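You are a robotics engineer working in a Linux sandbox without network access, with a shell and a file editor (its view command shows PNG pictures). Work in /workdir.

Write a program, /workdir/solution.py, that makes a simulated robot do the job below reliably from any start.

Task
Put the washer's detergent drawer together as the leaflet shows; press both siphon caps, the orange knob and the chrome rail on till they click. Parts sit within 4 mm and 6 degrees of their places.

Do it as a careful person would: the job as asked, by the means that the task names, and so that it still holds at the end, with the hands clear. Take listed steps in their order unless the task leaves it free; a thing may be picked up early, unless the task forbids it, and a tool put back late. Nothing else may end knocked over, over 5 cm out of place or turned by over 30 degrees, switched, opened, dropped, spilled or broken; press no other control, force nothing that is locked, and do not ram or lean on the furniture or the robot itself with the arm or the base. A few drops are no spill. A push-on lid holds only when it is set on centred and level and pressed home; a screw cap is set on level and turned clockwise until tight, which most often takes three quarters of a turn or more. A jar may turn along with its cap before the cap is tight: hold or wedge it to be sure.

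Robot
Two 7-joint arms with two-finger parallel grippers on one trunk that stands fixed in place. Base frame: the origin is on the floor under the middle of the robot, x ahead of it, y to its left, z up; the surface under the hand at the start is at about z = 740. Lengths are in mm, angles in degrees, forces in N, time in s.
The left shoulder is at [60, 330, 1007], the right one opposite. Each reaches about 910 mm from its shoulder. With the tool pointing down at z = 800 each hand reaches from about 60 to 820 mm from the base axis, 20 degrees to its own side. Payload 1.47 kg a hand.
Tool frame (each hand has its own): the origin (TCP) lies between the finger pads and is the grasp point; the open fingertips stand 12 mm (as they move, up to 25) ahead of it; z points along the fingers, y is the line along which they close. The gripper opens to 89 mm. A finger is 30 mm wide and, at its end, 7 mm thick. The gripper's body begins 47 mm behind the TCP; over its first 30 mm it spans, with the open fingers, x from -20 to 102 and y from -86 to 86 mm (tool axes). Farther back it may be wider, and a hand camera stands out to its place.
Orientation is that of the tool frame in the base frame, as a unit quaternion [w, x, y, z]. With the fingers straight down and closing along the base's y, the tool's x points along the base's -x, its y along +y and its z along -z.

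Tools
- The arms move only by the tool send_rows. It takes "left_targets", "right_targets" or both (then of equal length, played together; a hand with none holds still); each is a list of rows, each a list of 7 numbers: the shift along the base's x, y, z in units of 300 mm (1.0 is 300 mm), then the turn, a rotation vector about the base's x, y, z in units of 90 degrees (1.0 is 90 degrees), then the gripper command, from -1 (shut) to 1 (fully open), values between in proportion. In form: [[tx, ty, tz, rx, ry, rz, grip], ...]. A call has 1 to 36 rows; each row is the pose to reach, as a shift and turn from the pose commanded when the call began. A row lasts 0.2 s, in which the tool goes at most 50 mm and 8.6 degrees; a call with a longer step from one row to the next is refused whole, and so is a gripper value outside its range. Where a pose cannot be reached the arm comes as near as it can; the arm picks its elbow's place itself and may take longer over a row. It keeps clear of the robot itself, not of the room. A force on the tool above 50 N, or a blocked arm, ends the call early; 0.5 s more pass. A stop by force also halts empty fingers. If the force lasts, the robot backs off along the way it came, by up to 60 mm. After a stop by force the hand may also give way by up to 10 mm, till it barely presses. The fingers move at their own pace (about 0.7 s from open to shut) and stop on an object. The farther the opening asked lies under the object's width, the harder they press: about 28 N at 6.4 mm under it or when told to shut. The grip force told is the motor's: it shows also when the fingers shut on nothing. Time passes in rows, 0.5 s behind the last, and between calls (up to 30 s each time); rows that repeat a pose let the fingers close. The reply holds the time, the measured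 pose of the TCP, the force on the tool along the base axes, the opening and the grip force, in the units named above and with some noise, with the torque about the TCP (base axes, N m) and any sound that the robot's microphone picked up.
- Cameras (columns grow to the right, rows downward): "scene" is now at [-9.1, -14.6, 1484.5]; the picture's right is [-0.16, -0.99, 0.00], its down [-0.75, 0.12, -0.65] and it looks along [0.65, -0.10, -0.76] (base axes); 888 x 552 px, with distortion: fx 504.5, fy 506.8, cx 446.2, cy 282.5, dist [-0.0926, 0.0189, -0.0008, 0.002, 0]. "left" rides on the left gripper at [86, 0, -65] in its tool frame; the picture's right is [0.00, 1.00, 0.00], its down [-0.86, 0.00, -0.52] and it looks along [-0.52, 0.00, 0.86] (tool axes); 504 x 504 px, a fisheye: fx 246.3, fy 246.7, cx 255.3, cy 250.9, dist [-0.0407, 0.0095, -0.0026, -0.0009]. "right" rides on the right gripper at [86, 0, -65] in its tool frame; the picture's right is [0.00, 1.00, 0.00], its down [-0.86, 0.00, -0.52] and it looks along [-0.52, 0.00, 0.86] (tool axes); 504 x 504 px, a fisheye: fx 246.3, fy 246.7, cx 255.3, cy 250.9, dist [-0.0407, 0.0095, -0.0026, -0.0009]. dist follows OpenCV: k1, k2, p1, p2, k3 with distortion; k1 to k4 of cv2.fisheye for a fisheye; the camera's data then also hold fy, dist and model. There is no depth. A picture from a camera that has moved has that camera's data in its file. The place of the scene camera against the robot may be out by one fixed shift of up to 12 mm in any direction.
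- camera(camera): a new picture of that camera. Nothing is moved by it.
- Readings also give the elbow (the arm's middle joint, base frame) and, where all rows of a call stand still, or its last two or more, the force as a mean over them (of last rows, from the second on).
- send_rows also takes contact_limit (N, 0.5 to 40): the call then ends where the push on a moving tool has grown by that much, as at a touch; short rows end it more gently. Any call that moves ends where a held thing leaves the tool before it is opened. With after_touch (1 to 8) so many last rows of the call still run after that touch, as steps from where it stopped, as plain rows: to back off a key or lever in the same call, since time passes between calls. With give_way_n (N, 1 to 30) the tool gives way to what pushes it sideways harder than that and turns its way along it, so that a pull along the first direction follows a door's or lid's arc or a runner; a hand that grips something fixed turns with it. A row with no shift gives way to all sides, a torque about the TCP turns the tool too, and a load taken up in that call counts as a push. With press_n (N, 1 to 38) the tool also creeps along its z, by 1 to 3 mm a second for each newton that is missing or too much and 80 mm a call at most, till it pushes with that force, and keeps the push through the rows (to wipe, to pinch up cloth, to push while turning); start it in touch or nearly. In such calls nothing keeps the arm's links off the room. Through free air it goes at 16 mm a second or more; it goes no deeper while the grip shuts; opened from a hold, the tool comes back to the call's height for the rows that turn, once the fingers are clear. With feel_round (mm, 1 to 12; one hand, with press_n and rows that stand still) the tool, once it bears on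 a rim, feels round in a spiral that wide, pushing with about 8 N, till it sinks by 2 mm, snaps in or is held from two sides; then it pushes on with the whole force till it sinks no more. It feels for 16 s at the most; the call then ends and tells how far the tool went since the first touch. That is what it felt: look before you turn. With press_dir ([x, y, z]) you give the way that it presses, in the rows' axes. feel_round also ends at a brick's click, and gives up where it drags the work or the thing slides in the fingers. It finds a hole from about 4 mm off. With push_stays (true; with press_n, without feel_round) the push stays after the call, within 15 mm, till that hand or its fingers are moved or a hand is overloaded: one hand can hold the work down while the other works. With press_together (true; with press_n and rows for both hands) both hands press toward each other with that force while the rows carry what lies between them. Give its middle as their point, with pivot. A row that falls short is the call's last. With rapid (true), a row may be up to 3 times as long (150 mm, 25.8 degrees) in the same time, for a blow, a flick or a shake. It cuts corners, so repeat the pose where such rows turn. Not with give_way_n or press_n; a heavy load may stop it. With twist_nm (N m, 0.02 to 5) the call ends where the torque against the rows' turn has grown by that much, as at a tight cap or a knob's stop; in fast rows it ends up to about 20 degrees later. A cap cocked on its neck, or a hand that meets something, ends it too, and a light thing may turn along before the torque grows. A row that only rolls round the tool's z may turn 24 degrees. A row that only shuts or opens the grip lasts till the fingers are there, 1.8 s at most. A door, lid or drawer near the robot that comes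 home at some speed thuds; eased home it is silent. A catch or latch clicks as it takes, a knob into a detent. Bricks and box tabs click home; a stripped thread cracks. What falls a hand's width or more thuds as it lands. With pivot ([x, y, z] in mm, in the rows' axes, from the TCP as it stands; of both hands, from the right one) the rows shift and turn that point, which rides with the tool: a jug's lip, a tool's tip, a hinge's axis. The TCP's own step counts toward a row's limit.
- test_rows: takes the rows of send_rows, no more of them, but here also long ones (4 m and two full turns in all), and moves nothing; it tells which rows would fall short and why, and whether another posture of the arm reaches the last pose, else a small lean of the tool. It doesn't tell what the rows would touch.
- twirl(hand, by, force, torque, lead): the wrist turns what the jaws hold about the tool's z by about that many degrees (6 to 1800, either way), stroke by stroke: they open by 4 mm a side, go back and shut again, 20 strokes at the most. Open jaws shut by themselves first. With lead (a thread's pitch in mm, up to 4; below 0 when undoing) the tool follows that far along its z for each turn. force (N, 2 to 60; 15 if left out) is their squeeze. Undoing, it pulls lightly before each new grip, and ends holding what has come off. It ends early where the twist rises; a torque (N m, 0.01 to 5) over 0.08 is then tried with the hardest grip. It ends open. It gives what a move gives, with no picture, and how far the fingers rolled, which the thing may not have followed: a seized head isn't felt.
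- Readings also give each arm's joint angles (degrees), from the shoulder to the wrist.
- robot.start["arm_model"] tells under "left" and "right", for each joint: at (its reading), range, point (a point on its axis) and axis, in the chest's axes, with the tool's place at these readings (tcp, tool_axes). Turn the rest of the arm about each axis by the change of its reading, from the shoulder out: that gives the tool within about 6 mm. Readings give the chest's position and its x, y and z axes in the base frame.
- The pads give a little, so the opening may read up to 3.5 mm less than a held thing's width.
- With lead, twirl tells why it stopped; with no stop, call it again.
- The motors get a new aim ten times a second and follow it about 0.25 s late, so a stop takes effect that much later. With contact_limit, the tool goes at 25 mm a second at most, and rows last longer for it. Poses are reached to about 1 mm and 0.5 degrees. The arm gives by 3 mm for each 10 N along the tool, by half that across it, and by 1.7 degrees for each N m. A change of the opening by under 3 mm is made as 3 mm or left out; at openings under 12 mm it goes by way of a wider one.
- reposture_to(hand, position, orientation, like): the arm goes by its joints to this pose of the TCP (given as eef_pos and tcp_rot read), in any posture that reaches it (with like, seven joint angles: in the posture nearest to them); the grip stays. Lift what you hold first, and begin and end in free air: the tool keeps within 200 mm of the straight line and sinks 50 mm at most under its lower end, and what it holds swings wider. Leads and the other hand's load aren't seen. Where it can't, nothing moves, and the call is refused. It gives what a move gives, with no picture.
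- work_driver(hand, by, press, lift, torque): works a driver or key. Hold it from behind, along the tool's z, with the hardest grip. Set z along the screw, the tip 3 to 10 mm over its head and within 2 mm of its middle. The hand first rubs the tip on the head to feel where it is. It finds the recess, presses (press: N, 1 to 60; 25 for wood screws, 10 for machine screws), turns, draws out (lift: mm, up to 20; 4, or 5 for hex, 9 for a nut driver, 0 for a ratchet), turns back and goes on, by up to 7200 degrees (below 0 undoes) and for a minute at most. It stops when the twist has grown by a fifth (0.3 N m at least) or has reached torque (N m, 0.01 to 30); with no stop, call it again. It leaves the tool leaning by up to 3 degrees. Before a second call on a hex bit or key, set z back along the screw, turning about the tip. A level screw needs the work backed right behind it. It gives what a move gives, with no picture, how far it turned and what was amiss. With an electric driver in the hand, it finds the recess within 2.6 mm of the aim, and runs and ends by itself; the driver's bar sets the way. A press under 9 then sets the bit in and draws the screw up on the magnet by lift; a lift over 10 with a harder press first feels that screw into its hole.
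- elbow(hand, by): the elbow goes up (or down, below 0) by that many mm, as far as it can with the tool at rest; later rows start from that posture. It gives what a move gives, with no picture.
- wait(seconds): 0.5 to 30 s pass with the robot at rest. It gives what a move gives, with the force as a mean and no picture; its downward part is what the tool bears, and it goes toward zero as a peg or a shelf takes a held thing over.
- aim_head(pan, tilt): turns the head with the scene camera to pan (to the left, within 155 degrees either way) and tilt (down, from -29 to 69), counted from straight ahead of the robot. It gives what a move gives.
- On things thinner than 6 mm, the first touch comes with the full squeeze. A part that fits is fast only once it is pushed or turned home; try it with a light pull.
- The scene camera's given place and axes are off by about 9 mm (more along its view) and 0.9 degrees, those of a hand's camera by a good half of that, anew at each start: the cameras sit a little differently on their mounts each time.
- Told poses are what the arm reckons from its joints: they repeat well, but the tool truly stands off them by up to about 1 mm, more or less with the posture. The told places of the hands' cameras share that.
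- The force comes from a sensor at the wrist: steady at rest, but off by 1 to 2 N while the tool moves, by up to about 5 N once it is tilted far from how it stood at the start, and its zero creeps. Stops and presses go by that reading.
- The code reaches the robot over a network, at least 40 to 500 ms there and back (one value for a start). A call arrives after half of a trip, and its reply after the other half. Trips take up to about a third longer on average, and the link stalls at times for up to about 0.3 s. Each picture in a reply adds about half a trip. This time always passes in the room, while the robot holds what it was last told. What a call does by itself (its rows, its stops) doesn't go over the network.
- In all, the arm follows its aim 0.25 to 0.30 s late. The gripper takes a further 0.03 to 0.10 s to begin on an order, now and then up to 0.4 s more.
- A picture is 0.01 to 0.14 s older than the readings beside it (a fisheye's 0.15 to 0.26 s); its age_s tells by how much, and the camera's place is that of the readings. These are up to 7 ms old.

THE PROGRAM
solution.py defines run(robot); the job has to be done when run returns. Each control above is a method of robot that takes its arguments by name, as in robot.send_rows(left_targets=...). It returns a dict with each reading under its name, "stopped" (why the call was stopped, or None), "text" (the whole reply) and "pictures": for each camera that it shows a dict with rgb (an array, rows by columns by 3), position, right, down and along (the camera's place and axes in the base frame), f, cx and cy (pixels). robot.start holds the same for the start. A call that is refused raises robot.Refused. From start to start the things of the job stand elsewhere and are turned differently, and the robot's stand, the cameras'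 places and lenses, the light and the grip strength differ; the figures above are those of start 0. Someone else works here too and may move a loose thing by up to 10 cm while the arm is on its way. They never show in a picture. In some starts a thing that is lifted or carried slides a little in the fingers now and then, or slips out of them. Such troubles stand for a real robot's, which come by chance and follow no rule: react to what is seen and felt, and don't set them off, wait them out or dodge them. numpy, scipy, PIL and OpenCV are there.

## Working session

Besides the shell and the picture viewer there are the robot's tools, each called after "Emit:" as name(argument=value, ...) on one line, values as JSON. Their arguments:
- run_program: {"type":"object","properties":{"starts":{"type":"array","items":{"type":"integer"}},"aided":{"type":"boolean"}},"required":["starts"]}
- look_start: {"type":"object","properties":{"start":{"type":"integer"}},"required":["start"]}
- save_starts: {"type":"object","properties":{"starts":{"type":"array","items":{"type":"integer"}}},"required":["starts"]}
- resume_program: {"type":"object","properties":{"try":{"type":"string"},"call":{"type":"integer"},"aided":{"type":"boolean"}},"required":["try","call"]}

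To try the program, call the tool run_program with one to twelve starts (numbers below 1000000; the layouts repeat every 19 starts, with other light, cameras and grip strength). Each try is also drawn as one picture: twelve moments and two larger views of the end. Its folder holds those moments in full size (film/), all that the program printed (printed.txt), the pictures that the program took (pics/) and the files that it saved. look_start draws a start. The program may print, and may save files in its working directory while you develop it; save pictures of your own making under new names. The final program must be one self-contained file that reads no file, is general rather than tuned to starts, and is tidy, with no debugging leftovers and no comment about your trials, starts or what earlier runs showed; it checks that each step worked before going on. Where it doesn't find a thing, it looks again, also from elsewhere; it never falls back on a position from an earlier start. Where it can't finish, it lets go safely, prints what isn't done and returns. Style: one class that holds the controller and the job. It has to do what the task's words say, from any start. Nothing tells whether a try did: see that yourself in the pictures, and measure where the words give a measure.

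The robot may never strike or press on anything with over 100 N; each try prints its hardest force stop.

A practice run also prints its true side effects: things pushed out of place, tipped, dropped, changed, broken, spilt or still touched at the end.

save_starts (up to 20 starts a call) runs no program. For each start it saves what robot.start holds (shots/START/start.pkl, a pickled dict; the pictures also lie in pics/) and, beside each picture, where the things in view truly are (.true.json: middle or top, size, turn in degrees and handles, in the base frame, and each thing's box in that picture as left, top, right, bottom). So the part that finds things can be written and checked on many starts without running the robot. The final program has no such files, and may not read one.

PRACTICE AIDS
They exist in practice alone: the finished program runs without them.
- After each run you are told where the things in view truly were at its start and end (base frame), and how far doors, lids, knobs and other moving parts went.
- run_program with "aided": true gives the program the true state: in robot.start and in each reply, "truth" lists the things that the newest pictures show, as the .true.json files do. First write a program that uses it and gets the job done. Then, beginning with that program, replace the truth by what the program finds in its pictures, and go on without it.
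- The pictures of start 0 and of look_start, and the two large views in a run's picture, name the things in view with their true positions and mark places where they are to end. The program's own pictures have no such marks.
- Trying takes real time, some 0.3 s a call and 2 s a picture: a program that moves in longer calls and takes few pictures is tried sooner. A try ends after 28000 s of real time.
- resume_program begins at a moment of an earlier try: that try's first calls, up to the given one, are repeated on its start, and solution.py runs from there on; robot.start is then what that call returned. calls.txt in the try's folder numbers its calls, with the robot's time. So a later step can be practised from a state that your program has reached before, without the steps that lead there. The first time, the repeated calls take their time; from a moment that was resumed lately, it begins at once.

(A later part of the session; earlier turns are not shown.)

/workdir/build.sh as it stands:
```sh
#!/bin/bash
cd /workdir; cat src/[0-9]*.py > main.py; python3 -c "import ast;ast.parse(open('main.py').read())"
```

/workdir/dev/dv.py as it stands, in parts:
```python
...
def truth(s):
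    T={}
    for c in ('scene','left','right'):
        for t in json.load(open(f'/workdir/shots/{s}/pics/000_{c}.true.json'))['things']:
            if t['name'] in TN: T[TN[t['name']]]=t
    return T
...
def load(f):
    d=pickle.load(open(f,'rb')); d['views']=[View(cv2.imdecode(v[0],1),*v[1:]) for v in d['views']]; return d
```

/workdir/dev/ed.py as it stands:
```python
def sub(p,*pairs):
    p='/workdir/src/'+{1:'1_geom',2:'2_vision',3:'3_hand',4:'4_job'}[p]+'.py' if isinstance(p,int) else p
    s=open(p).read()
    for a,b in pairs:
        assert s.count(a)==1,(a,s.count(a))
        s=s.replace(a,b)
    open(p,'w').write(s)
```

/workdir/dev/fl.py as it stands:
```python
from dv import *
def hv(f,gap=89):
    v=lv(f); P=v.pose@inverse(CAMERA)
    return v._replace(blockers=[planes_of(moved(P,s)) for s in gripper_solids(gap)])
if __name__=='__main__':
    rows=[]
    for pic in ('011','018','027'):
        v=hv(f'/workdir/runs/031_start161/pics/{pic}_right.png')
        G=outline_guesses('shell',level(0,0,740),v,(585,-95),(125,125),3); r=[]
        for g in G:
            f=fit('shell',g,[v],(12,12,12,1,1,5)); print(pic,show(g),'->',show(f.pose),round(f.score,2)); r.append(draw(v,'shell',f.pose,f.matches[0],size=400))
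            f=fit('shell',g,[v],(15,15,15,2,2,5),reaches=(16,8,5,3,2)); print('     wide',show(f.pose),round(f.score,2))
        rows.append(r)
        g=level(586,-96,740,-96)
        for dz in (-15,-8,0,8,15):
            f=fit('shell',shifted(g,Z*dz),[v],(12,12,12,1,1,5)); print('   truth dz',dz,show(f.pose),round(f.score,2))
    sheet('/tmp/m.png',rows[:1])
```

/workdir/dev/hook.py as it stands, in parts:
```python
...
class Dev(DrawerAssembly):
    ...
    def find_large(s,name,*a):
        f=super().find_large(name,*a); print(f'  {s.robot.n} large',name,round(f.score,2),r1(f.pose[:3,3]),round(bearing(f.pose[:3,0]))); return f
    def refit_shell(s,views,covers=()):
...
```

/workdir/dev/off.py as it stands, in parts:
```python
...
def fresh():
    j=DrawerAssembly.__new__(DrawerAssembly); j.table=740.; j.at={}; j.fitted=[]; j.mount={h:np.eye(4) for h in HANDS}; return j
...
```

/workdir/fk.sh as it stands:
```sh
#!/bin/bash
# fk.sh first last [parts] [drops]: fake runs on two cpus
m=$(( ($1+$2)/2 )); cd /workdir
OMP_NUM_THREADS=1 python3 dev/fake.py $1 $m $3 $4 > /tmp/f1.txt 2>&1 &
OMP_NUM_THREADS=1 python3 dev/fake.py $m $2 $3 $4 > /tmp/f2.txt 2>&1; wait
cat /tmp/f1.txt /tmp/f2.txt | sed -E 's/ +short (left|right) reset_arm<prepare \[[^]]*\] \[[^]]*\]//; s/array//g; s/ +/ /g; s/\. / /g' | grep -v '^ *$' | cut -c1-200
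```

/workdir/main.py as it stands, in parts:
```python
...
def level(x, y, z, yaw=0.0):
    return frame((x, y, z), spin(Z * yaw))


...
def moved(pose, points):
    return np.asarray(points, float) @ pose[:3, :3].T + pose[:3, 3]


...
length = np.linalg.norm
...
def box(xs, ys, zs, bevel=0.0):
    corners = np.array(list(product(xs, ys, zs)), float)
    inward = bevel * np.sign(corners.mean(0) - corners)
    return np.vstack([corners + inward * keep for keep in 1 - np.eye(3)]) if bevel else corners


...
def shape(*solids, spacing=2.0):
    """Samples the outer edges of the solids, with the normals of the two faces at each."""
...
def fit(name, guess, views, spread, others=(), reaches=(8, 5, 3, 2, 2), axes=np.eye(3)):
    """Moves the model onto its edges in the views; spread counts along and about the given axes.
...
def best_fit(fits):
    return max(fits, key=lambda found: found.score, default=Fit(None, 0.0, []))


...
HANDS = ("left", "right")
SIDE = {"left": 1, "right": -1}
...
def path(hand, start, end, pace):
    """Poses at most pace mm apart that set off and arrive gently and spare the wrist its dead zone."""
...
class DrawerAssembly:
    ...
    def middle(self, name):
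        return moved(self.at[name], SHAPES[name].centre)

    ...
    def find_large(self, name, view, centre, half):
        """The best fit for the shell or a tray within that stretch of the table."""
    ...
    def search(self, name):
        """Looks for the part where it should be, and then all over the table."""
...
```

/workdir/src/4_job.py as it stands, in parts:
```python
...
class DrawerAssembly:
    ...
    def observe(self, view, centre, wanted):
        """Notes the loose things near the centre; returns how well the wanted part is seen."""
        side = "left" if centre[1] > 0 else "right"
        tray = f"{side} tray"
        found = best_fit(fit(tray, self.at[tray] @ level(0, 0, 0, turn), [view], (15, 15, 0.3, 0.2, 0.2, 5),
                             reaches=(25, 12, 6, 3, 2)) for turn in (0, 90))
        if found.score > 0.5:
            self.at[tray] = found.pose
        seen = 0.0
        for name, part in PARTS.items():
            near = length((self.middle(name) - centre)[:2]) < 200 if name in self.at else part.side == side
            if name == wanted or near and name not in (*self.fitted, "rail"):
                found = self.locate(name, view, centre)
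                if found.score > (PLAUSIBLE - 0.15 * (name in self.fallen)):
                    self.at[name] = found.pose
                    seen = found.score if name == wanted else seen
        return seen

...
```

View /tmp/m.png

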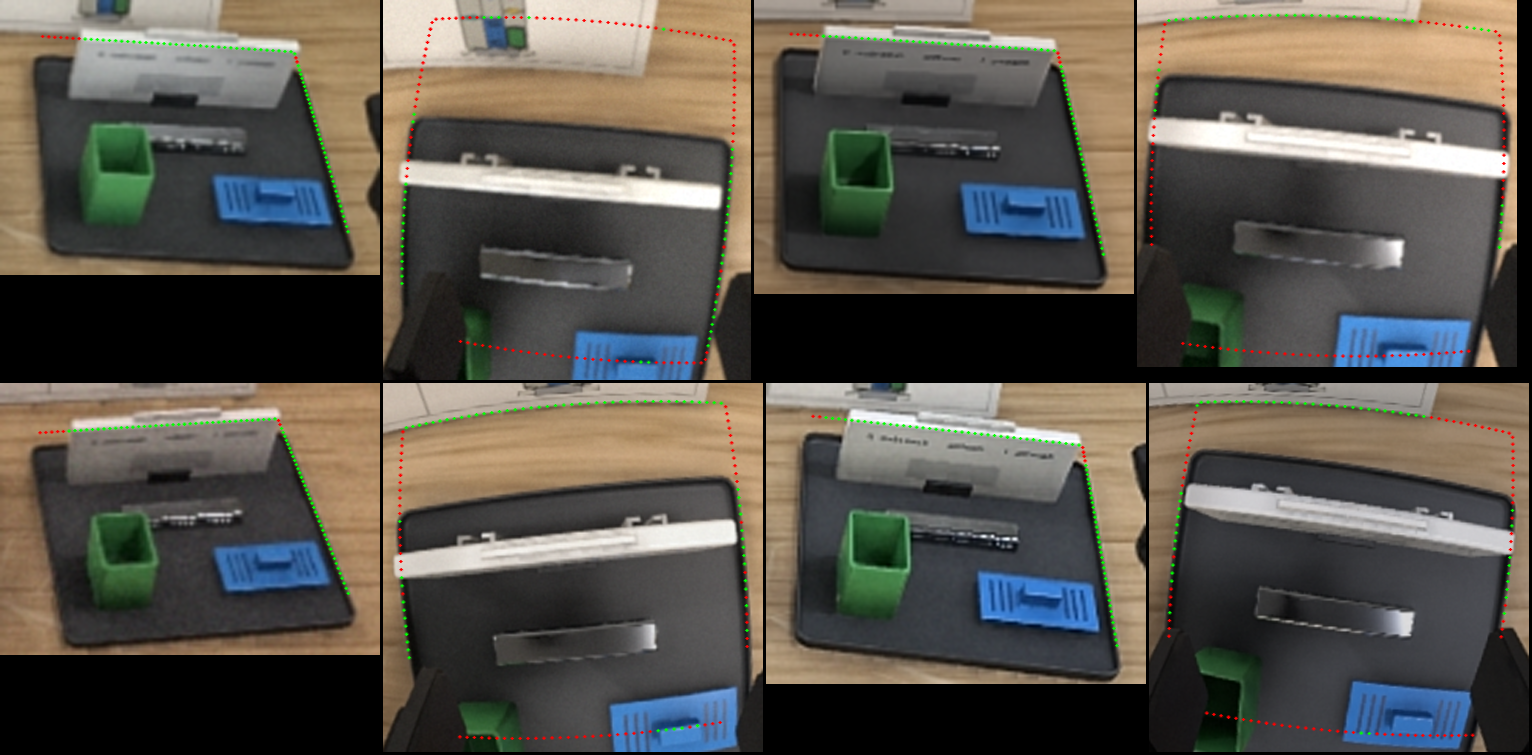

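```bash
cd /workdir && python3 - <<'E'
import sys; sys.path.insert(0,'dev')
from ed import sub
sub(1,('''TRAY_PARTS = shape(box((-125, 125), (-120, 120), (0, 4)),
                   *[box((-125, 125), (side * 115, side * 120), (0, 10.5)) for side in (1, -1)],
                   *[box((side * 120, side * 125), (-120, 120), (0, 10.5)) for side in (1, -1)])
TRAY = shape(box((-124.5, 124.5), (-119.5, 119.5), (0, 10.5)), spacing=6)._replace(
''','''TRAY_PARTS = shape(box((-124.5, 124.5), (-119.5, 119.5), (0, 4)),
                   *[box((-124.5, 124.5), (side * 115, side * 119.5), (0, 10.5)) for side in (1, -1)],
                   *[box((side * 120, side * 124.5), (-119.5, 119.5), (0, 10.5)) for side in (1, -1)])
TRAY = shape(box((-124.5, 124.5), (-119.5, 119.5), (0, 10.5)), spacing=6)._replace(
'''))
E
./build.sh; cd dev; cat > off5.py <<'E'
"tray estimates: head camera, then the first hand views"
from off import *
k=int(sys.argv[1]); TT={l:truth(l) for l in range(19)}
TR={}
for lay in range(19):
    for side,ref in (('left','knob'),('right','rail')):
        t=TT[lay].get(f'{side} tray')
        if t: TR[lay,side]=np.array(t['centre'][:2])
        elif side=='right': r=TT[lay]['rail']; TR[lay,side]=moved(level(*r['centre'][:2],0,r['yaw']),(0,-15,0))[:2]
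        else: r=TT[lay]['gate']; TR[lay,side]=moved(level(*r['centre'][:2],0,r['yaw']),(-60,-60,0))[:2]
for d in sorted(glob.glob('/workdir/runs/02[456]_*')+glob.glob('/workdir/runs/031_*'))[k::2]:
    s=int(d.split('start')[-1]); fs=[f for f in sorted(glob.glob(d+'/pics/*.png')) if '000_' not in f]; v=lv(fs[0]); j=fresh(); row=[s]
    for side in HANDS:
        tray=f'{side} tray'; g=j.find_large(tray,v,(620,260*SIDE[side]),(200,200)); t=TR[s%19,side]; row+=['|',round(g.score,2),(g.pose[:2,3]-t).round()]; P=g.pose; n=0
        for p in fs[12:]:
            if side not in p.split('/')[-1]: continue
            w=hv(p)
            if length(w.pose[:2,3]-t)<150 and w.pose[2,2]<-.8 and w.pose[2,3]>990:
                g=eval(sys.argv[2]) if len(sys.argv)>2 else best_fit(fit(tray,P@level(0,0,0,t),[w],(15,15,.3,.2,.2,5),reaches=(25,12,6,3,2)) for t in (0,90))
                row+=['>',round(g.score,2),(g.pose[:2,3]-t).round()]; break
    print(*row)
E
export OMP_NUM_THREADS=1; (timeout 570 python3 -u off5.py 0 > /tmp/a.txt & timeout 570 python3 -u off5.py 1 > /tmp/b.txt; wait); cat /tmp/a.txt /tmp/b.txt | sed -E 's/\.( |\])/\1/g; s/ +/ /g' | cut -c1-140
```

```text
122 | 0.69 [ 1 17] > 0.7 [1 2] | 0.69 [-3 6] > 0.59 [10 6]
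124 | 0.7 [17 15] | 0.86 [12 -1]
126 | 0.95 [ 8 -8] > 0.73 [ 2 -0] | 0.88 [11 -5] > 0.59 [14 -4]
129 | 0.81 [ 14 -10] > 0.47 [-7 4] | 0.65 [ 26 -32] > 0.9 [ 8 -5]
131 | 0.84 [-15 10] > 0.84 [ 0 -2] | 0.86 [-8 17] > 0.88 [ 3 -4]
133 | 0.75 [12 11] > 0.75 [ 2 16] | 0.64 [ 20 -14] > 0.73 [ 3 -7]
135 | 0.69 [20 18] > 0.46 [-2 5] | 0.68 [11 -3] > 0.51 [-5 -2]
137 | 0.9 [4 2] > 0.95 [1 6] | 0.92 [ 4 -8] > 0.43 [-5 6]
139 | 0.93 [22 10] > 0.51 [-7 5] | 0.89 [17 4] > 0.65 [-2 3]
141 | 0.89 [17 1] > 0.91 [-4 3] | 0.89 [21 -1] > 0.86 [ 1 -3]
143 | 0.72 [34 12] > 0.72 [2 6] | 0.52 [42 3] > 0.35 [59 -7]
145 | 0.95 [-2 21] > 0.92 [ 1 10] | 0.87 [ 3 20] > 0.47 [-3 5]
147 | 0.94 [-5 12] > 0.9 [-1 -2] | 0.88 [-2 6] > 0.72 [-3 6]
149 | 0.7 [28 11] > 0.78 [10 -5] | 0.64 [ 41 -14] > 0.31 [50 -2]
151 | 0.69 [13 23] > 0.86 [ 3 -2] | 0.68 [14 1] > 0.71 [-1 1]
153 | 0.9 [10 15] > 0.62 [1 2] | 0.91 [19 7] > 0.33 [15 0]
155 | 0.68 [19 15] > 0.59 [-7 -1] | 0.86 [12 2] > 0.9 [ 1 -2]
157 | 0.95 [16 14] > 0.53 [-2 10] | 0.8 [25 17] > 0.65 [2 2]
159 | 0.82 [ 29 -10] > 0.59 [ 0 -9] | 0.63 [ 20 -31] > 0.53 [ -5 -12]
161 | 0.86 [ 5 12] | 0.59 [ 3 18]
123 | 0.89 [-10 -4] > 0.94 [7 0] | 0.88 [-1 -6] > 0.81 [-1 4]
125 | 0.89 [ -2 -10] > 0.75 [4 1] | 0.9 [ -0 -15] > 0.92 [-0 -3]
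128 | 0.68 [ 21 -11] > 0.46 [3 6] | 0.67 [ 19 -31] > 0.34 [35 -1]
130 | 0.91 [24 12] > 0.51 [-1 6] | 0.89 [23 6] > 0.9 [ 1 -0]
132 | 0.76 [ 3 -2] > 0.88 [-1 1] | 0.77 [ 11 -12] > 0.64 [ 2 -4]
134 | 0.9 [-11 -0] > 0.93 [-6 -2] | 0.89 [-12 5] > 0.37 [-1 -2]
136 | 0.67 [ 7 13] > 0.73 [ 4 12] | 0.71 [12 -3] > 0.72 [ -4 -11]
138 | 0.94 [26 -6] > 0.46 [ -4 -14] | 0.63 [ 39 -29] > 0.53 [32 -5]
140 | 0.68 [26 25] > 0.59 [ 4 -1] | 0.76 [18 5] > 0.61 [-0 17]
142 | 0.8 [24 -2] > 0.48 [ 7 -1] | 0.62 [ 33 -23] > 0.31 [42 -9]
144 | 0.92 [ -1 -17] > 0.89 [-0 5] | 0.78 [ 3 -25] > 0.56 [ 0 -12]
146 | 0.72 [32 18] > 0.13 [33 1] | 0.65 [ 33 -20] > 0.49 [58 3]
148 | 0.89 [-14 4] > 0.7 [-6 3] | 0.89 [-9 0] > 0.93 [-3 2]
150 | 0.9 [-1 0] > 0.84 [-1 -0] | 0.89 [ 6 -2] > 0.86 [-0 -1]
152 | 0.92 [24 13] > 0.65 [-6 9] | 0.64 [25 2] > 0.89 [5 0]
154 | 0.93 [ 4 -6] > 0.53 [ 4 -0] | 0.8 [ -4 -13] > 0.61 [-11 2]
156 | 0.92 [-11 4] > 0.48 [-1 0] | 0.85 [-7 12] > 0.67 [-8 -1]
158 | 0.9 [14 16] > 0.69 [ 4 -1] | 0.84 [ 1 12] > 0.87 [5 0]
160 | 0.93 [ 3 -2] > 0.91 [5 4] | 0.83 [-2 -7] > 0.47 [ 6 -3]
162 | 0.68 [31 23] > 0.49 [14 3] | 0.51 [32 -0] > 0.33 [56 -6]
```

```bash
cd /workdir/dev; export OMP_NUM_THREADS=1; E='j.find_large(tray,w,P[:3,3],(70,70))'; (timeout 570 python3 -u off5.py 0 "$E" > /tmp/a.txt & timeout 570 python3 -u off5.py 1 "$E" > /tmp/b.txt; wait); cat /tmp/a.txt /tmp/b.txt | sed -E 's/\.( |\])/\1/g; s/ +/ /g; s/\| [0-9.]+ \[[^]]*\] >/|/g' | paste - - - | cut -c1-160
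```

```text
122 | 0.85 [9 4] | 0.86 [2 6]	124 | 0.7 [17 15] | 0.86 [12 -1]	126 | 0.91 [ 2 -0] | 0.8 [ 4 -5]
129 | 0.9 [0 5] | 0.91 [ 8 -4]	131 | 0.88 [ 0 -2] | 0.88 [ 3 -4]	133 | 0.75 [ 2 16] | 0.75 [-16 -4]
135 | 0.92 [5 4] | 0.55 [-5 -3]	137 | 0.93 [1 6] | 0.82 [3 5]	139 | 0.93 [1 4] | 0.88 [-2 2]
141 | 0.91 [-4 3] | 0.87 [ 1 -3]	143 | 0.88 [ 3 -3] | 0.89 [-4 -4]	145 | 0.92 [ 1 10] | 0.85 [4 4]
147 | 0.93 [-1 -2] | 0.72 [-3 6]	149 | 0.81 [ 9 -4] | 0.84 [ 2 -5]	151 | 0.89 [ 3 -2] | 0.9 [-1 1]
153 | 0.92 [0 2] | 0.84 [-1 -1]	155 | 0.85 [1 1] | 0.9 [ 1 -2]	157 | 0.94 [1 1] | 0.9 [1 1]
159 | 0.91 [-0 -0] | 0.74 [ -6 -10]	161 | 0.86 [ 5 12] | 0.59 [ 3 18]	123 | 0.96 [6 0] | 0.87 [-1 3]
125 | 0.93 [4 1] | 0.92 [-0 -3]	128 | 0.9 [ 5 -0] | 0.91 [-8 4]	130 | 0.9 [ 3 -1] | 0.9 [ 1 -0]
132 | 0.93 [-1 1] | 0.87 [ 2 -4]	134 | 0.93 [-6 -2] | 0.91 [-2 3]	136 | 0.74 [ 4 12] | 0.89 [-5 -2]
138 | 0.91 [-4 -5] | 0.84 [ 1 -2]	140 | 0.94 [ 3 -0] | 0.86 [-1 8]	142 | 0.9 [-0 0] | 0.85 [ 1 -5]
144 | 0.9 [0 5] | 0.92 [-1 -3]	146 | 0.72 [-7 7] | 0.83 [-6 -3]	148 | 0.79 [4 3] | 0.93 [-3 2]
150 | 0.92 [-1 -0] | 0.86 [-0 -1]	152 | 0.88 [3 8] | 0.9 [5 0]	154 | 0.94 [4 2] | 0.81 [-2 4]
156 | 0.95 [-0 1] | 0.8 [ 2 -2]	158 | 0.88 [ 4 -1] | 0.89 [5 0]	160 | 0.92 [5 4] | 0.91 [7 4]
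162 | 0.89 [ 7 -1] | 0.89 [-3 -0]		
```

```bash
cd /workdir/dev; cat > off6.py <<'E'
from off import *
k=int(sys.argv[1]); TT={l:truth(l) for l in range(19)}; TR={}
for lay in range(19):
    for side in HANDS:
        t=TT[lay].get(f'{side} tray')
        if t: TR[lay,side]=np.array(t['centre'][:2])
        elif side=='right': r=TT[lay]['rail']; TR[lay,side]=moved(level(*r['centre'][:2],0,r['yaw']),(0,-15,0))[:2]
        else: r=TT[lay]['gate']; TR[lay,side]=moved(level(*r['centre'][:2],0,r['yaw']),(-60,-60,0))[:2]
cpu=[]
for d in sorted(glob.glob('/workdir/runs/017_*')+glob.glob('/workdir/runs/021_*')+glob.glob('/workdir/runs/022_*'))[k::2]:
    s=int(d.split('start')[-1]); st=pickle.load(open(sorted(glob.glob(d+'/state_*.pkl'),key=lambda f:int(f.split('_')[-1][:-4]))[0],'rb'))
    fs=[f for f in sorted(glob.glob(d+'/pics/*.png'),key=lambda f:int(f.split('/')[-1].split('_')[0])) if '/000_' not in f]; j=fresh(); j.table=st['table']; row=[s]
    for side in HANDS:
        tray=f'{side} tray'; t=TR[s%19,side]; P=j.find_large(tray,lv(fs[0]),(620,260*SIDE[side]),(200,200)).pose; row.append('|')
        for p in fs[12:60]:
            if side not in p.split('/')[-1]: continue
            w=hv(p,40); w=w._replace(pose=w.pose@st['mount'][side])
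            if w.pose[1,3]*SIDE[side]>60 and w.pose[0,3]>450 and w.pose[2,2]<-.7:
                t0=time.process_time(); g=j.find_large(tray,w,P[:3,3],(70,70)); cpu.append(time.process_time()-t0)
                row.append(f'{g.score*100:.0f}{"^" if w.pose[2,3]>990 else ":"}{length(g.pose[:2,3]-t):.0f}')
                if g.score>.7: P=g.pose
    print(*row)
print(np.mean(cpu))
E
export OMP_NUM_THREADS=1; (timeout 570 python3 -u off6.py 0 > /tmp/a.txt & timeout 570 python3 -u off6.py 1 > /tmp/b.txt; wait); cat /tmp/a.txt /tmp/b.txt | cut -c1-220
```

```text
100 | 86^0 90:0 82:1 86^0 90:0 86^1 88^1 93:0 | 72^2 76^2 86^3 73^1 74^2 88^7 73^17 72:7 70:5 69:12 68:12
106 | 84^1 81:1 65:7 89^1 93:0 66:6 85^1 87:1 81^1 82^1 89:1 | 80^1 85^1 63:15 70:11 67:4 71^17 95:1
110 | 77^1 93:1 57:8 93^1 90^1 74:2 81^1 89^1 78^1 78^1 80:2 | 77^2 63^2 70:9 69:4 64:9 73^14 84:2
112 | 40:9 74^0 91^0 75:1 45:9 85^1 93^0 93:0 13:78 40:8 87^1 89^0 86:0 17:80 17:80 86^1 79^1 84^0 94:0 47:10 42:10 42:16 41:10 | 74^2 71^11 74:2 72:8 71^17 85:2
96 | 84^1 74:2 68:1 83^1 86^0 88:1 79^1 81^1 86:1 92^5 84:6 | 78^2 67:6 68:9 64:2 86^1 84:2
98 | 78^1 92:0 93:2 61:2 65:7 88^1 93:1 88^1 92:1 62:1 66:1 87^1 88:1 81^2 85^2 94:2 | 74^1 72:8 69:10 66:10 85^0 83:1
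118 | 65:1 80^1 86:1 80:1 90^1 83:9 66:1 84^1 90:1 84^1 82^1 80:0 | 75^1 62^1 66:8 71:4
120 | 79^1 81:2 86^1 91:1 88^0 90:1 92^1 83^1 93:0 | 73^1 76^1 68^2 69:9 70:7 52:5 82^1
0 | 79^1 86:1 89^1 83^1 93:1 81:1 84:1 92^0 68^1 52:5 49:1 50:1 90^0 92^1 94^1 | 78^1 77:1 73:1 75^1 77^1 83:4 75:1 73:1 78:1 74^1 78^1 81:4 75:2 74:1 67:7
2 | 86^1 93:0 87^1 84^1 80:0 85:2 87^1 87^0 91:0 79^0 88^1 82:0 80:1 95:0 89:0 41:7 88^1 87:0 89^0 | 56^3
0.43078535634634096
101 | 79^1 82^1 94:1 11:98 69:3 90^1 89:1 90^1 81^1 93:0 88^1 96:1 | 75^0 87^1 69:8 64:5 60:12 86^1 84:1
108 | 78^1 82:1 4:85 84^1 90^1 68:2 85^1 87^1 89:1 87^8 87^8 81:8 89^11 91:12 | 74^1 64:7 73:0 68:4 70^16 81:1
111 | 77^2 83:4 12:67 47:5 86^3 91:2 70:4 83^2 86:2 |
95 | 86^0 84:0 50:4 91^1 89^1 68:1 49:9 87^1 87:0 84^0 76^1 86^0 84^0 80:0 | 85^1 85^1 73^1 71:8 70:6 70:6 70:12
97 | 73^2 84:2 22:66 48:8 86^1 95:2 18:98 49:10 88^2 88:2 85^3 82:2 | 75^0 79^2 68:7 68:4 69:4 69:11 69:10 91^1 69^17 85:0
99 | 78^1 79^2 86^1 83^0 85^0 93:0 | 84^2 49^62 64:9 71:5 68:12 67:12 65:12 72^15 92^1
119 | 76^0 77:2 93^0 92:1 87^0 92:1 84^1 92:1 | 65^10 65^4 73^2 57^1 71:7 71^14 79^2
121 | 88^1 89:0 94^1 86:1 87:1 83^0 88:0 86^1 80^1 94:1 | 85^1 83^2 63:16 70:7 70:7 92^2 95:1
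1 | 81^1 83:4 79:1 80:1 69:2 84^0 90:1 82:1 68:8 47:5 36:4 84^1 87:0 88^1 |
3 | 84^1 91:0 91^1 68:3 79:2 83^1 81:1 81^1 87^2 91:1 83:1 78:1 81^1 86:0 88^1 90^2 79:2 |
0.43281602091124294
```

```bash
cd /workdir && python3 - <<'E'
import sys; sys.path.insert(0,'dev')
from ed import sub
sub(4,('''        found = best_fit(fit(tray, self.at[tray] @ level(0, 0, 0, turn), [view], (15, 15, 0.3, 0.2, 0.2, 5),
                             reaches=(25, 12, 6, 3, 2)) for turn in (0, 90))
        if found.score > 0.5:
''','''        found = self.find_large(tray, view, self.at[tray][:3, 3], (80, 80))
        if found.score > 0.7:
'''))
sub('dev/hook.py',("f=super().find_large(name,*a); print(","f=super().find_large(name,*a); ('tray' not in name or s.bench is None) and print("))
E
./build.sh; sed -n '/def find_large/,/def survey/p;/def observe/,/def look_down/p' src/4_job.py
```

```text
    def find_large(self, name, view, centre, half):
        """The best fit for the shell or a tray within that stretch of the table."""
        spread, lifts = ((12, 12, 12, 1, 1, 5), OFF_ALONG) if name == "shell" else ((10, 10, 1, 0.3, 0.3, 5), (0,))
        found = first_sure(best_fit(fit(name, guess, [view], spread) for guess in outline_guesses(
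            name, level(0, 0, self.table + lift), view, centre[:2], half, 3)) for lift in lifts)
        sight = found.pose[:3, 3] + 30 * Z - view.pose[:3, 3]
        place = found.pose[:3, 3] + sight * (self.table - found.pose[2, 3]) / sight[2]
        return found._replace(pose=level(*place, bearing(found.pose[:3, 0])))

    def survey(self):
    def observe(self, view, centre, wanted):
        """Notes the loose things near the centre; returns how well the wanted part is seen."""
        side = "left" if centre[1] > 0 else "right"
        tray = f"{side} tray"
        found = self.find_large(tray, view, self.at[tray][:3, 3], (80, 80))
        if found.score > 0.7:
            self.at[tray] = found.pose
        seen = 0.0
        for name, part in PARTS.items():
            near = length((self.middle(name) - centre)[:2]) < 200 if name in self.at else part.side == side
            if name == wanted or near and name not in (*self.fitted, "rail"):
                found = self.locate(name, view, centre)
                if found.score > (PLAUSIBLE - 0.15 * (name in self.fallen)):
                    self.at[name] = found.pose
                    seen = found.score if name == wanted else seen
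        return seen

    def look_down(self, centre, heading=0.0):
```

```bash
cd /workdir && python3 - <<'E'
import sys; sys.path.insert(0,'dev')
from ed import sub
sub(4,('''        side = "left" if centre[1] > 0 else "right"
        tray = f"{side} tray"
''','''        side = min(HANDS, key=lambda side: length(self.middle(f"{side} tray") - centre))
        tray = f"{side} tray"
'''))
import glob,re,collections,numpy as np
D=collections.defaultdict(list)
for f in sorted(glob.glob('runs/0[123]*/log.txt')):
    r=f[5:-8]
    if r[:3] not in('016','017','020','021','022','023','027','028','029','030'): continue
    fallen=set()
    for l in open(f):
        if m:=re.search(r'the ([a-z ]+) slipped',l): fallen.add(m[1])
        if m:=re.search(r'\d+ locate ([a-z ]+) ([\d.]+)',l):
            if m[1] not in fallen: D['locate '+m[1]].append((float(m[2]),r))
        if m:=re.search(r'\d+ hand ([a-z ]+) ([\d.]+) shell (?:([\d.]+) )?.*off \[ *([-\d.]+) +([-\d.]+)',l):
            over=abs(float(m[4]))+abs(float(m[5]))<30
            D[('hand ' if over else 'pass ')+m[1]].append((float(m[2]),r))
            if over and m[3]: D['shell with '+m[1]].append((float(m[3]),r))
        if m:=re.search(r'\d+ large shell ([\d.]+)',l): D['large'].append((float(m[1]),r))
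        if m:=re.search(r'inspect ([a-z ]+) ([\d.]+)',l): D['inspect '+m[1]].append((float(m[2]),r))
        if m:=re.search(r'\d+ refit ([\d.]+)',l): D['refit'].append((float(m[1]),r))
for k in sorted(D):
    v=sorted(D[k]); print(k,len(v),'med',np.median([a for a,_ in v]).round(2),*[f'{a}@{b.replace("_start","/")}' for a,b in v[:5]])
E
./build.sh
```

```text
hand blue cap 82 med 0.65 0.49@021/120 0.51@021/120 0.52@022/2 0.52@023/4 0.55@022/2
hand cover 67 med 0.75 0.6@017/112 0.61@017/95 0.62@017/108 0.62@017/111 0.63@017/99
hand divider 139 med 0.77 0.65@027/2 0.65@027/2 0.67@023/8 0.68@023/8 0.68@027/2
hand gate 93 med 0.74 0.52@022/2 0.58@028/2 0.58@028/2 0.59@017/111 0.6@021/119
hand insert 63 med 0.55 0.42@017/97 0.42@017/97 0.42@023/8 0.43@017/97 0.43@017/99
hand knob 60 med 0.68 0.53@022/3 0.55@017/110 0.55@017/110 0.55@017/110 0.56@017/110
hand panel 102 med 0.77 0.64@021/119 0.65@022/2 0.67@023/8 0.68@022/0 0.69@021/119
hand pink cap 180 med 0.74 0.53@023/8 0.55@028/3 0.59@021/120 0.59@023/8 0.59@023/8
hand rail 77 med 0.81 0.65@023/9 0.66@027/0 0.67@027/1 0.68@027/0 0.69@023/8
inspect blue cap 17 med 0.81 0.72@017/97 0.73@017/99 0.76@021/119 0.77@017/108 0.77@017/110
inspect cover 17 med 0.87 0.68@021/119 0.76@017/99 0.8@017/106 0.8@017/97 0.81@017/112
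inspect divider 17 med 0.56 0.46@017/97 0.47@017/112 0.48@017/98 0.49@017/108 0.49@021/118
inspect gate 17 med 0.63 0.49@017/108 0.55@017/95 0.58@017/108 0.58@017/112 0.61@017/110
inspect insert 17 med 0.82 0.71@017/106 0.71@017/97 0.74@017/112 0.75@017/99 0.75@021/119
inspect knob 17 med 0.76 0.69@017/110 0.71@017/99 0.73@017/97 0.74@021/121 0.75@021/119
inspect panel 15 med 0.81 0.73@017/95 0.74@021/120 0.78@017/97 0.78@021/121 0.79@017/101
inspect pink cap 17 med 0.77 0.64@017/99 0.66@017/110 0.7@017/97 0.71@017/112 0.73@017/96
inspect rail 15 med 0.75 0.67@021/119 0.7@017/106 0.72@017/112 0.73@017/95 0.73@021/121
large 471 med 0.96 0.74@022/2 0.76@017/112 0.76@017/112 0.76@022/2 0.76@022/2
locate blue cap 98 med 0.95 0.71@017/98 0.73@017/108 0.73@017/112 0.74@017/96 0.75@017/110
locate cover 80 med 0.89 0.49@021/119 0.49@021/120 0.5@021/119 0.5@021/119 0.5@022/0
locate divider 86 med 0.71 0.31@027/0 0.39@022/0 0.4@022/0 0.46@027/0 0.5@022/0
locate gate 77 med 0.88 0.7@017/108 0.72@017/108 0.73@017/110 0.73@017/112 0.75@017/108
locate insert 74 med 0.85 0.3@017/106 0.39@017/95 0.55@021/120 0.56@021/118 0.57@021/119
locate knob 56 med 0.95 0.75@027/0 0.77@027/2 0.8@022/0 0.84@023/9 0.85@027/0
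locate panel 91 med 0.8 0.59@021/120 0.63@027/1 0.64@023/7 0.65@017/97 0.68@021/119
locate pink cap 113 med 0.86 0.0@017/100 0.0@017/100 0.0@017/100 0.0@017/100 0.0@017/100
locate rail 59 med 0.82 0.59@021/119 0.63@021/119 0.68@017/99 0.69@017/95 0.71@022/0
pass blue cap 72 med 0.65 0.43@029/5 0.46@030/5 0.49@029/5 0.51@030/5 0.53@027/2
pass divider 32 med 0.78 0.45@027/2 0.5@027/2 0.63@023/9 0.66@027/1 0.68@027/1
pass gate 30 med 0.66 0.36@022/1 0.45@022/1 0.5@022/3 0.59@028/1 0.59@028/2
pass insert 18 med 0.52 0.37@021/119 0.39@021/119 0.41@023/8 0.47@022/2 0.48@023/7
pass knob 18 med 0.63 0.57@023/8 0.57@023/9 0.58@027/1 0.59@023/9 0.59@027/1
pass panel 18 med 0.7 0.52@027/2 0.61@023/4 0.64@023/4 0.67@022/0 0.67@027/2
pass pink cap 78 med 0.62 0.41@021/119 0.42@028/2 0.43@027/1 0.44@028/3 0.45@023/4
pass rail 4 med 0.75 0.74@027/2 0.75@027/2 0.75@027/3 0.77@027/3
refit 27 med 0.92 0.69@017/112 0.71@017/112 0.78@017/112 0.85@017/97 0.88@017/108
shell with blue cap 82 med 0.86 0.63@029/5 0.64@030/5 0.67@029/5 0.7@030/5 0.7@030/7
shell with cover 67 med 0.85 0.63@017/97 0.66@022/1 0.67@022/1 0.67@022/1 0.68@022/1
shell with divider 139 med 0.85 0.7@017/97 0.72@017/97 0.73@017/99 0.74@023/9 0.75@021/119
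shell with gate 93 med 0.87 0.72@017/110 0.72@021/119 0.72@021/119 0.73@023/7 0.74@017/97
shell with insert 63 med 0.86 0.69@021/119 0.71@017/110 0.71@017/110 0.71@021/119 0.72@017/97
shell with knob 60 med 0.88 0.67@023/8 0.68@021/119 0.68@023/8 0.7@017/97 0.76@017/97
shell with panel 102 med 0.81 0.61@017/97 0.63@017/97 0.7@017/108 0.7@017/108 0.71@017/108
shell with pink cap 180 med 0.87 0.69@022/2 0.71@017/112 0.71@030/5 0.72@028/2 0.73@017/112
shell with rail 77 med 0.86 0.51@027/2 0.51@027/2 0.66@017/97 0.66@017/97 0.68@017/97
```

```bash
cd /workdir && python3 - <<'E'
import glob,re,collections,numpy as np
for name in ('divider','insert','cover','panel','rail','pink cap'):
    out=[]
    for f in sorted(glob.glob('runs/0[12]*/log.txt')):
        r=f[5:-8]
        if r[:3] not in('017','020','021','022','023','027'): continue
        seq=[]
        for l in open(f):
            if m:=re.search(rf'\d+ locate {name} ([\d.]+)',l): seq.append(str(round(float(m[1])*100)))
            if re.search(rf'\d+ grasp {name}',l): seq.append('>')
            if re.search(rf'close {name}',l): break
        if seq and min([int(s) for s in seq if s!='>'])<(66 if name!='pink cap' else 50): out.append(r.replace('_start','/')+' '+','.join(seq).replace(',>,','>'))
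    print(name,'::',' | '.join(out))
E
```

```text
divider :: 017/100 58,83,63 | 017/101 57,90,83 | 017/106 59,84,82 | 017/110 58,89,77 | 017/112 52,63,88,71 | 017/95 51,51,55,81,65 | 017/98 56,83,70 | 021/118 58,86>70 | 021/121 61,86>83 | 022/0 39,40,50>66 | 022/1 59,89>72 | 022/2 58,90>64 | 022/3 61,88>82 | 023/4 56,88>76 | 023/8 61,74>70 | 023/9 63,77>74 | 027/0 51,46,31>64 | 027/1 63,90>69 | 027/2 58,86>73
insert :: 017/101 65,97,81 | 017/106 30,84,87 | 017/110 60,98,82 | 017/95 39,72,98,78 | 017/97 63,95,80 | 017/99 65,96,85 | 021/118 56,98>91 | 021/119 57,84>82 | 021/120 55,94>72 | 021/121 64,98>83 | 022/3 65,98>81
cover :: 021/118 57,82>98 | 021/119 49,50,50>97 | 021/120 66,49,75>98 | 022/0 50,60,52,60,52>98 | 022/1 60,57>98 | 022/2 68,59>98 | 023/9 50,66,55,65,53>98 | 027/0 52,67,55,60,53>98 | 027/1 63,63>98 | 027/2 69,61>98
panel :: 017/97 71,88,65 | 021/120 70,82>59 | 023/7 85>64 | 027/1 75>63
rail :: 021/119 74,59>63
pink cap :: 017/100 0,0,0,0,39,0,0,67,0,96,95
```

```bash
cd /workdir && ./build.sh && cp main.py solution.py && cp main.py dev/solution_032.py && python3 -c "import solution" && awk 'length>120' main.py | wc -l && ./fk.sh 0 2
```

```text
0
0 bench 367 t=634 lifts 11 minJ6 10 margin 20 cpu 7
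1 bench 322 t=680 lifts 12 minJ6 8 margin 15 cpu 9
 short right reset_arm<straighten<make_way<hand_for<look_down<examine<search<fetch [-38 -12 72 137 -21 20 55.] [497 -61 927 -0 -0 -31.]
 margin ('right', 'travel<watch<put_in', ([ 20., -50., 3., 166., 35., 57., 95.]), ([ 273., -142., 941., -90., 29., 0.]))
```

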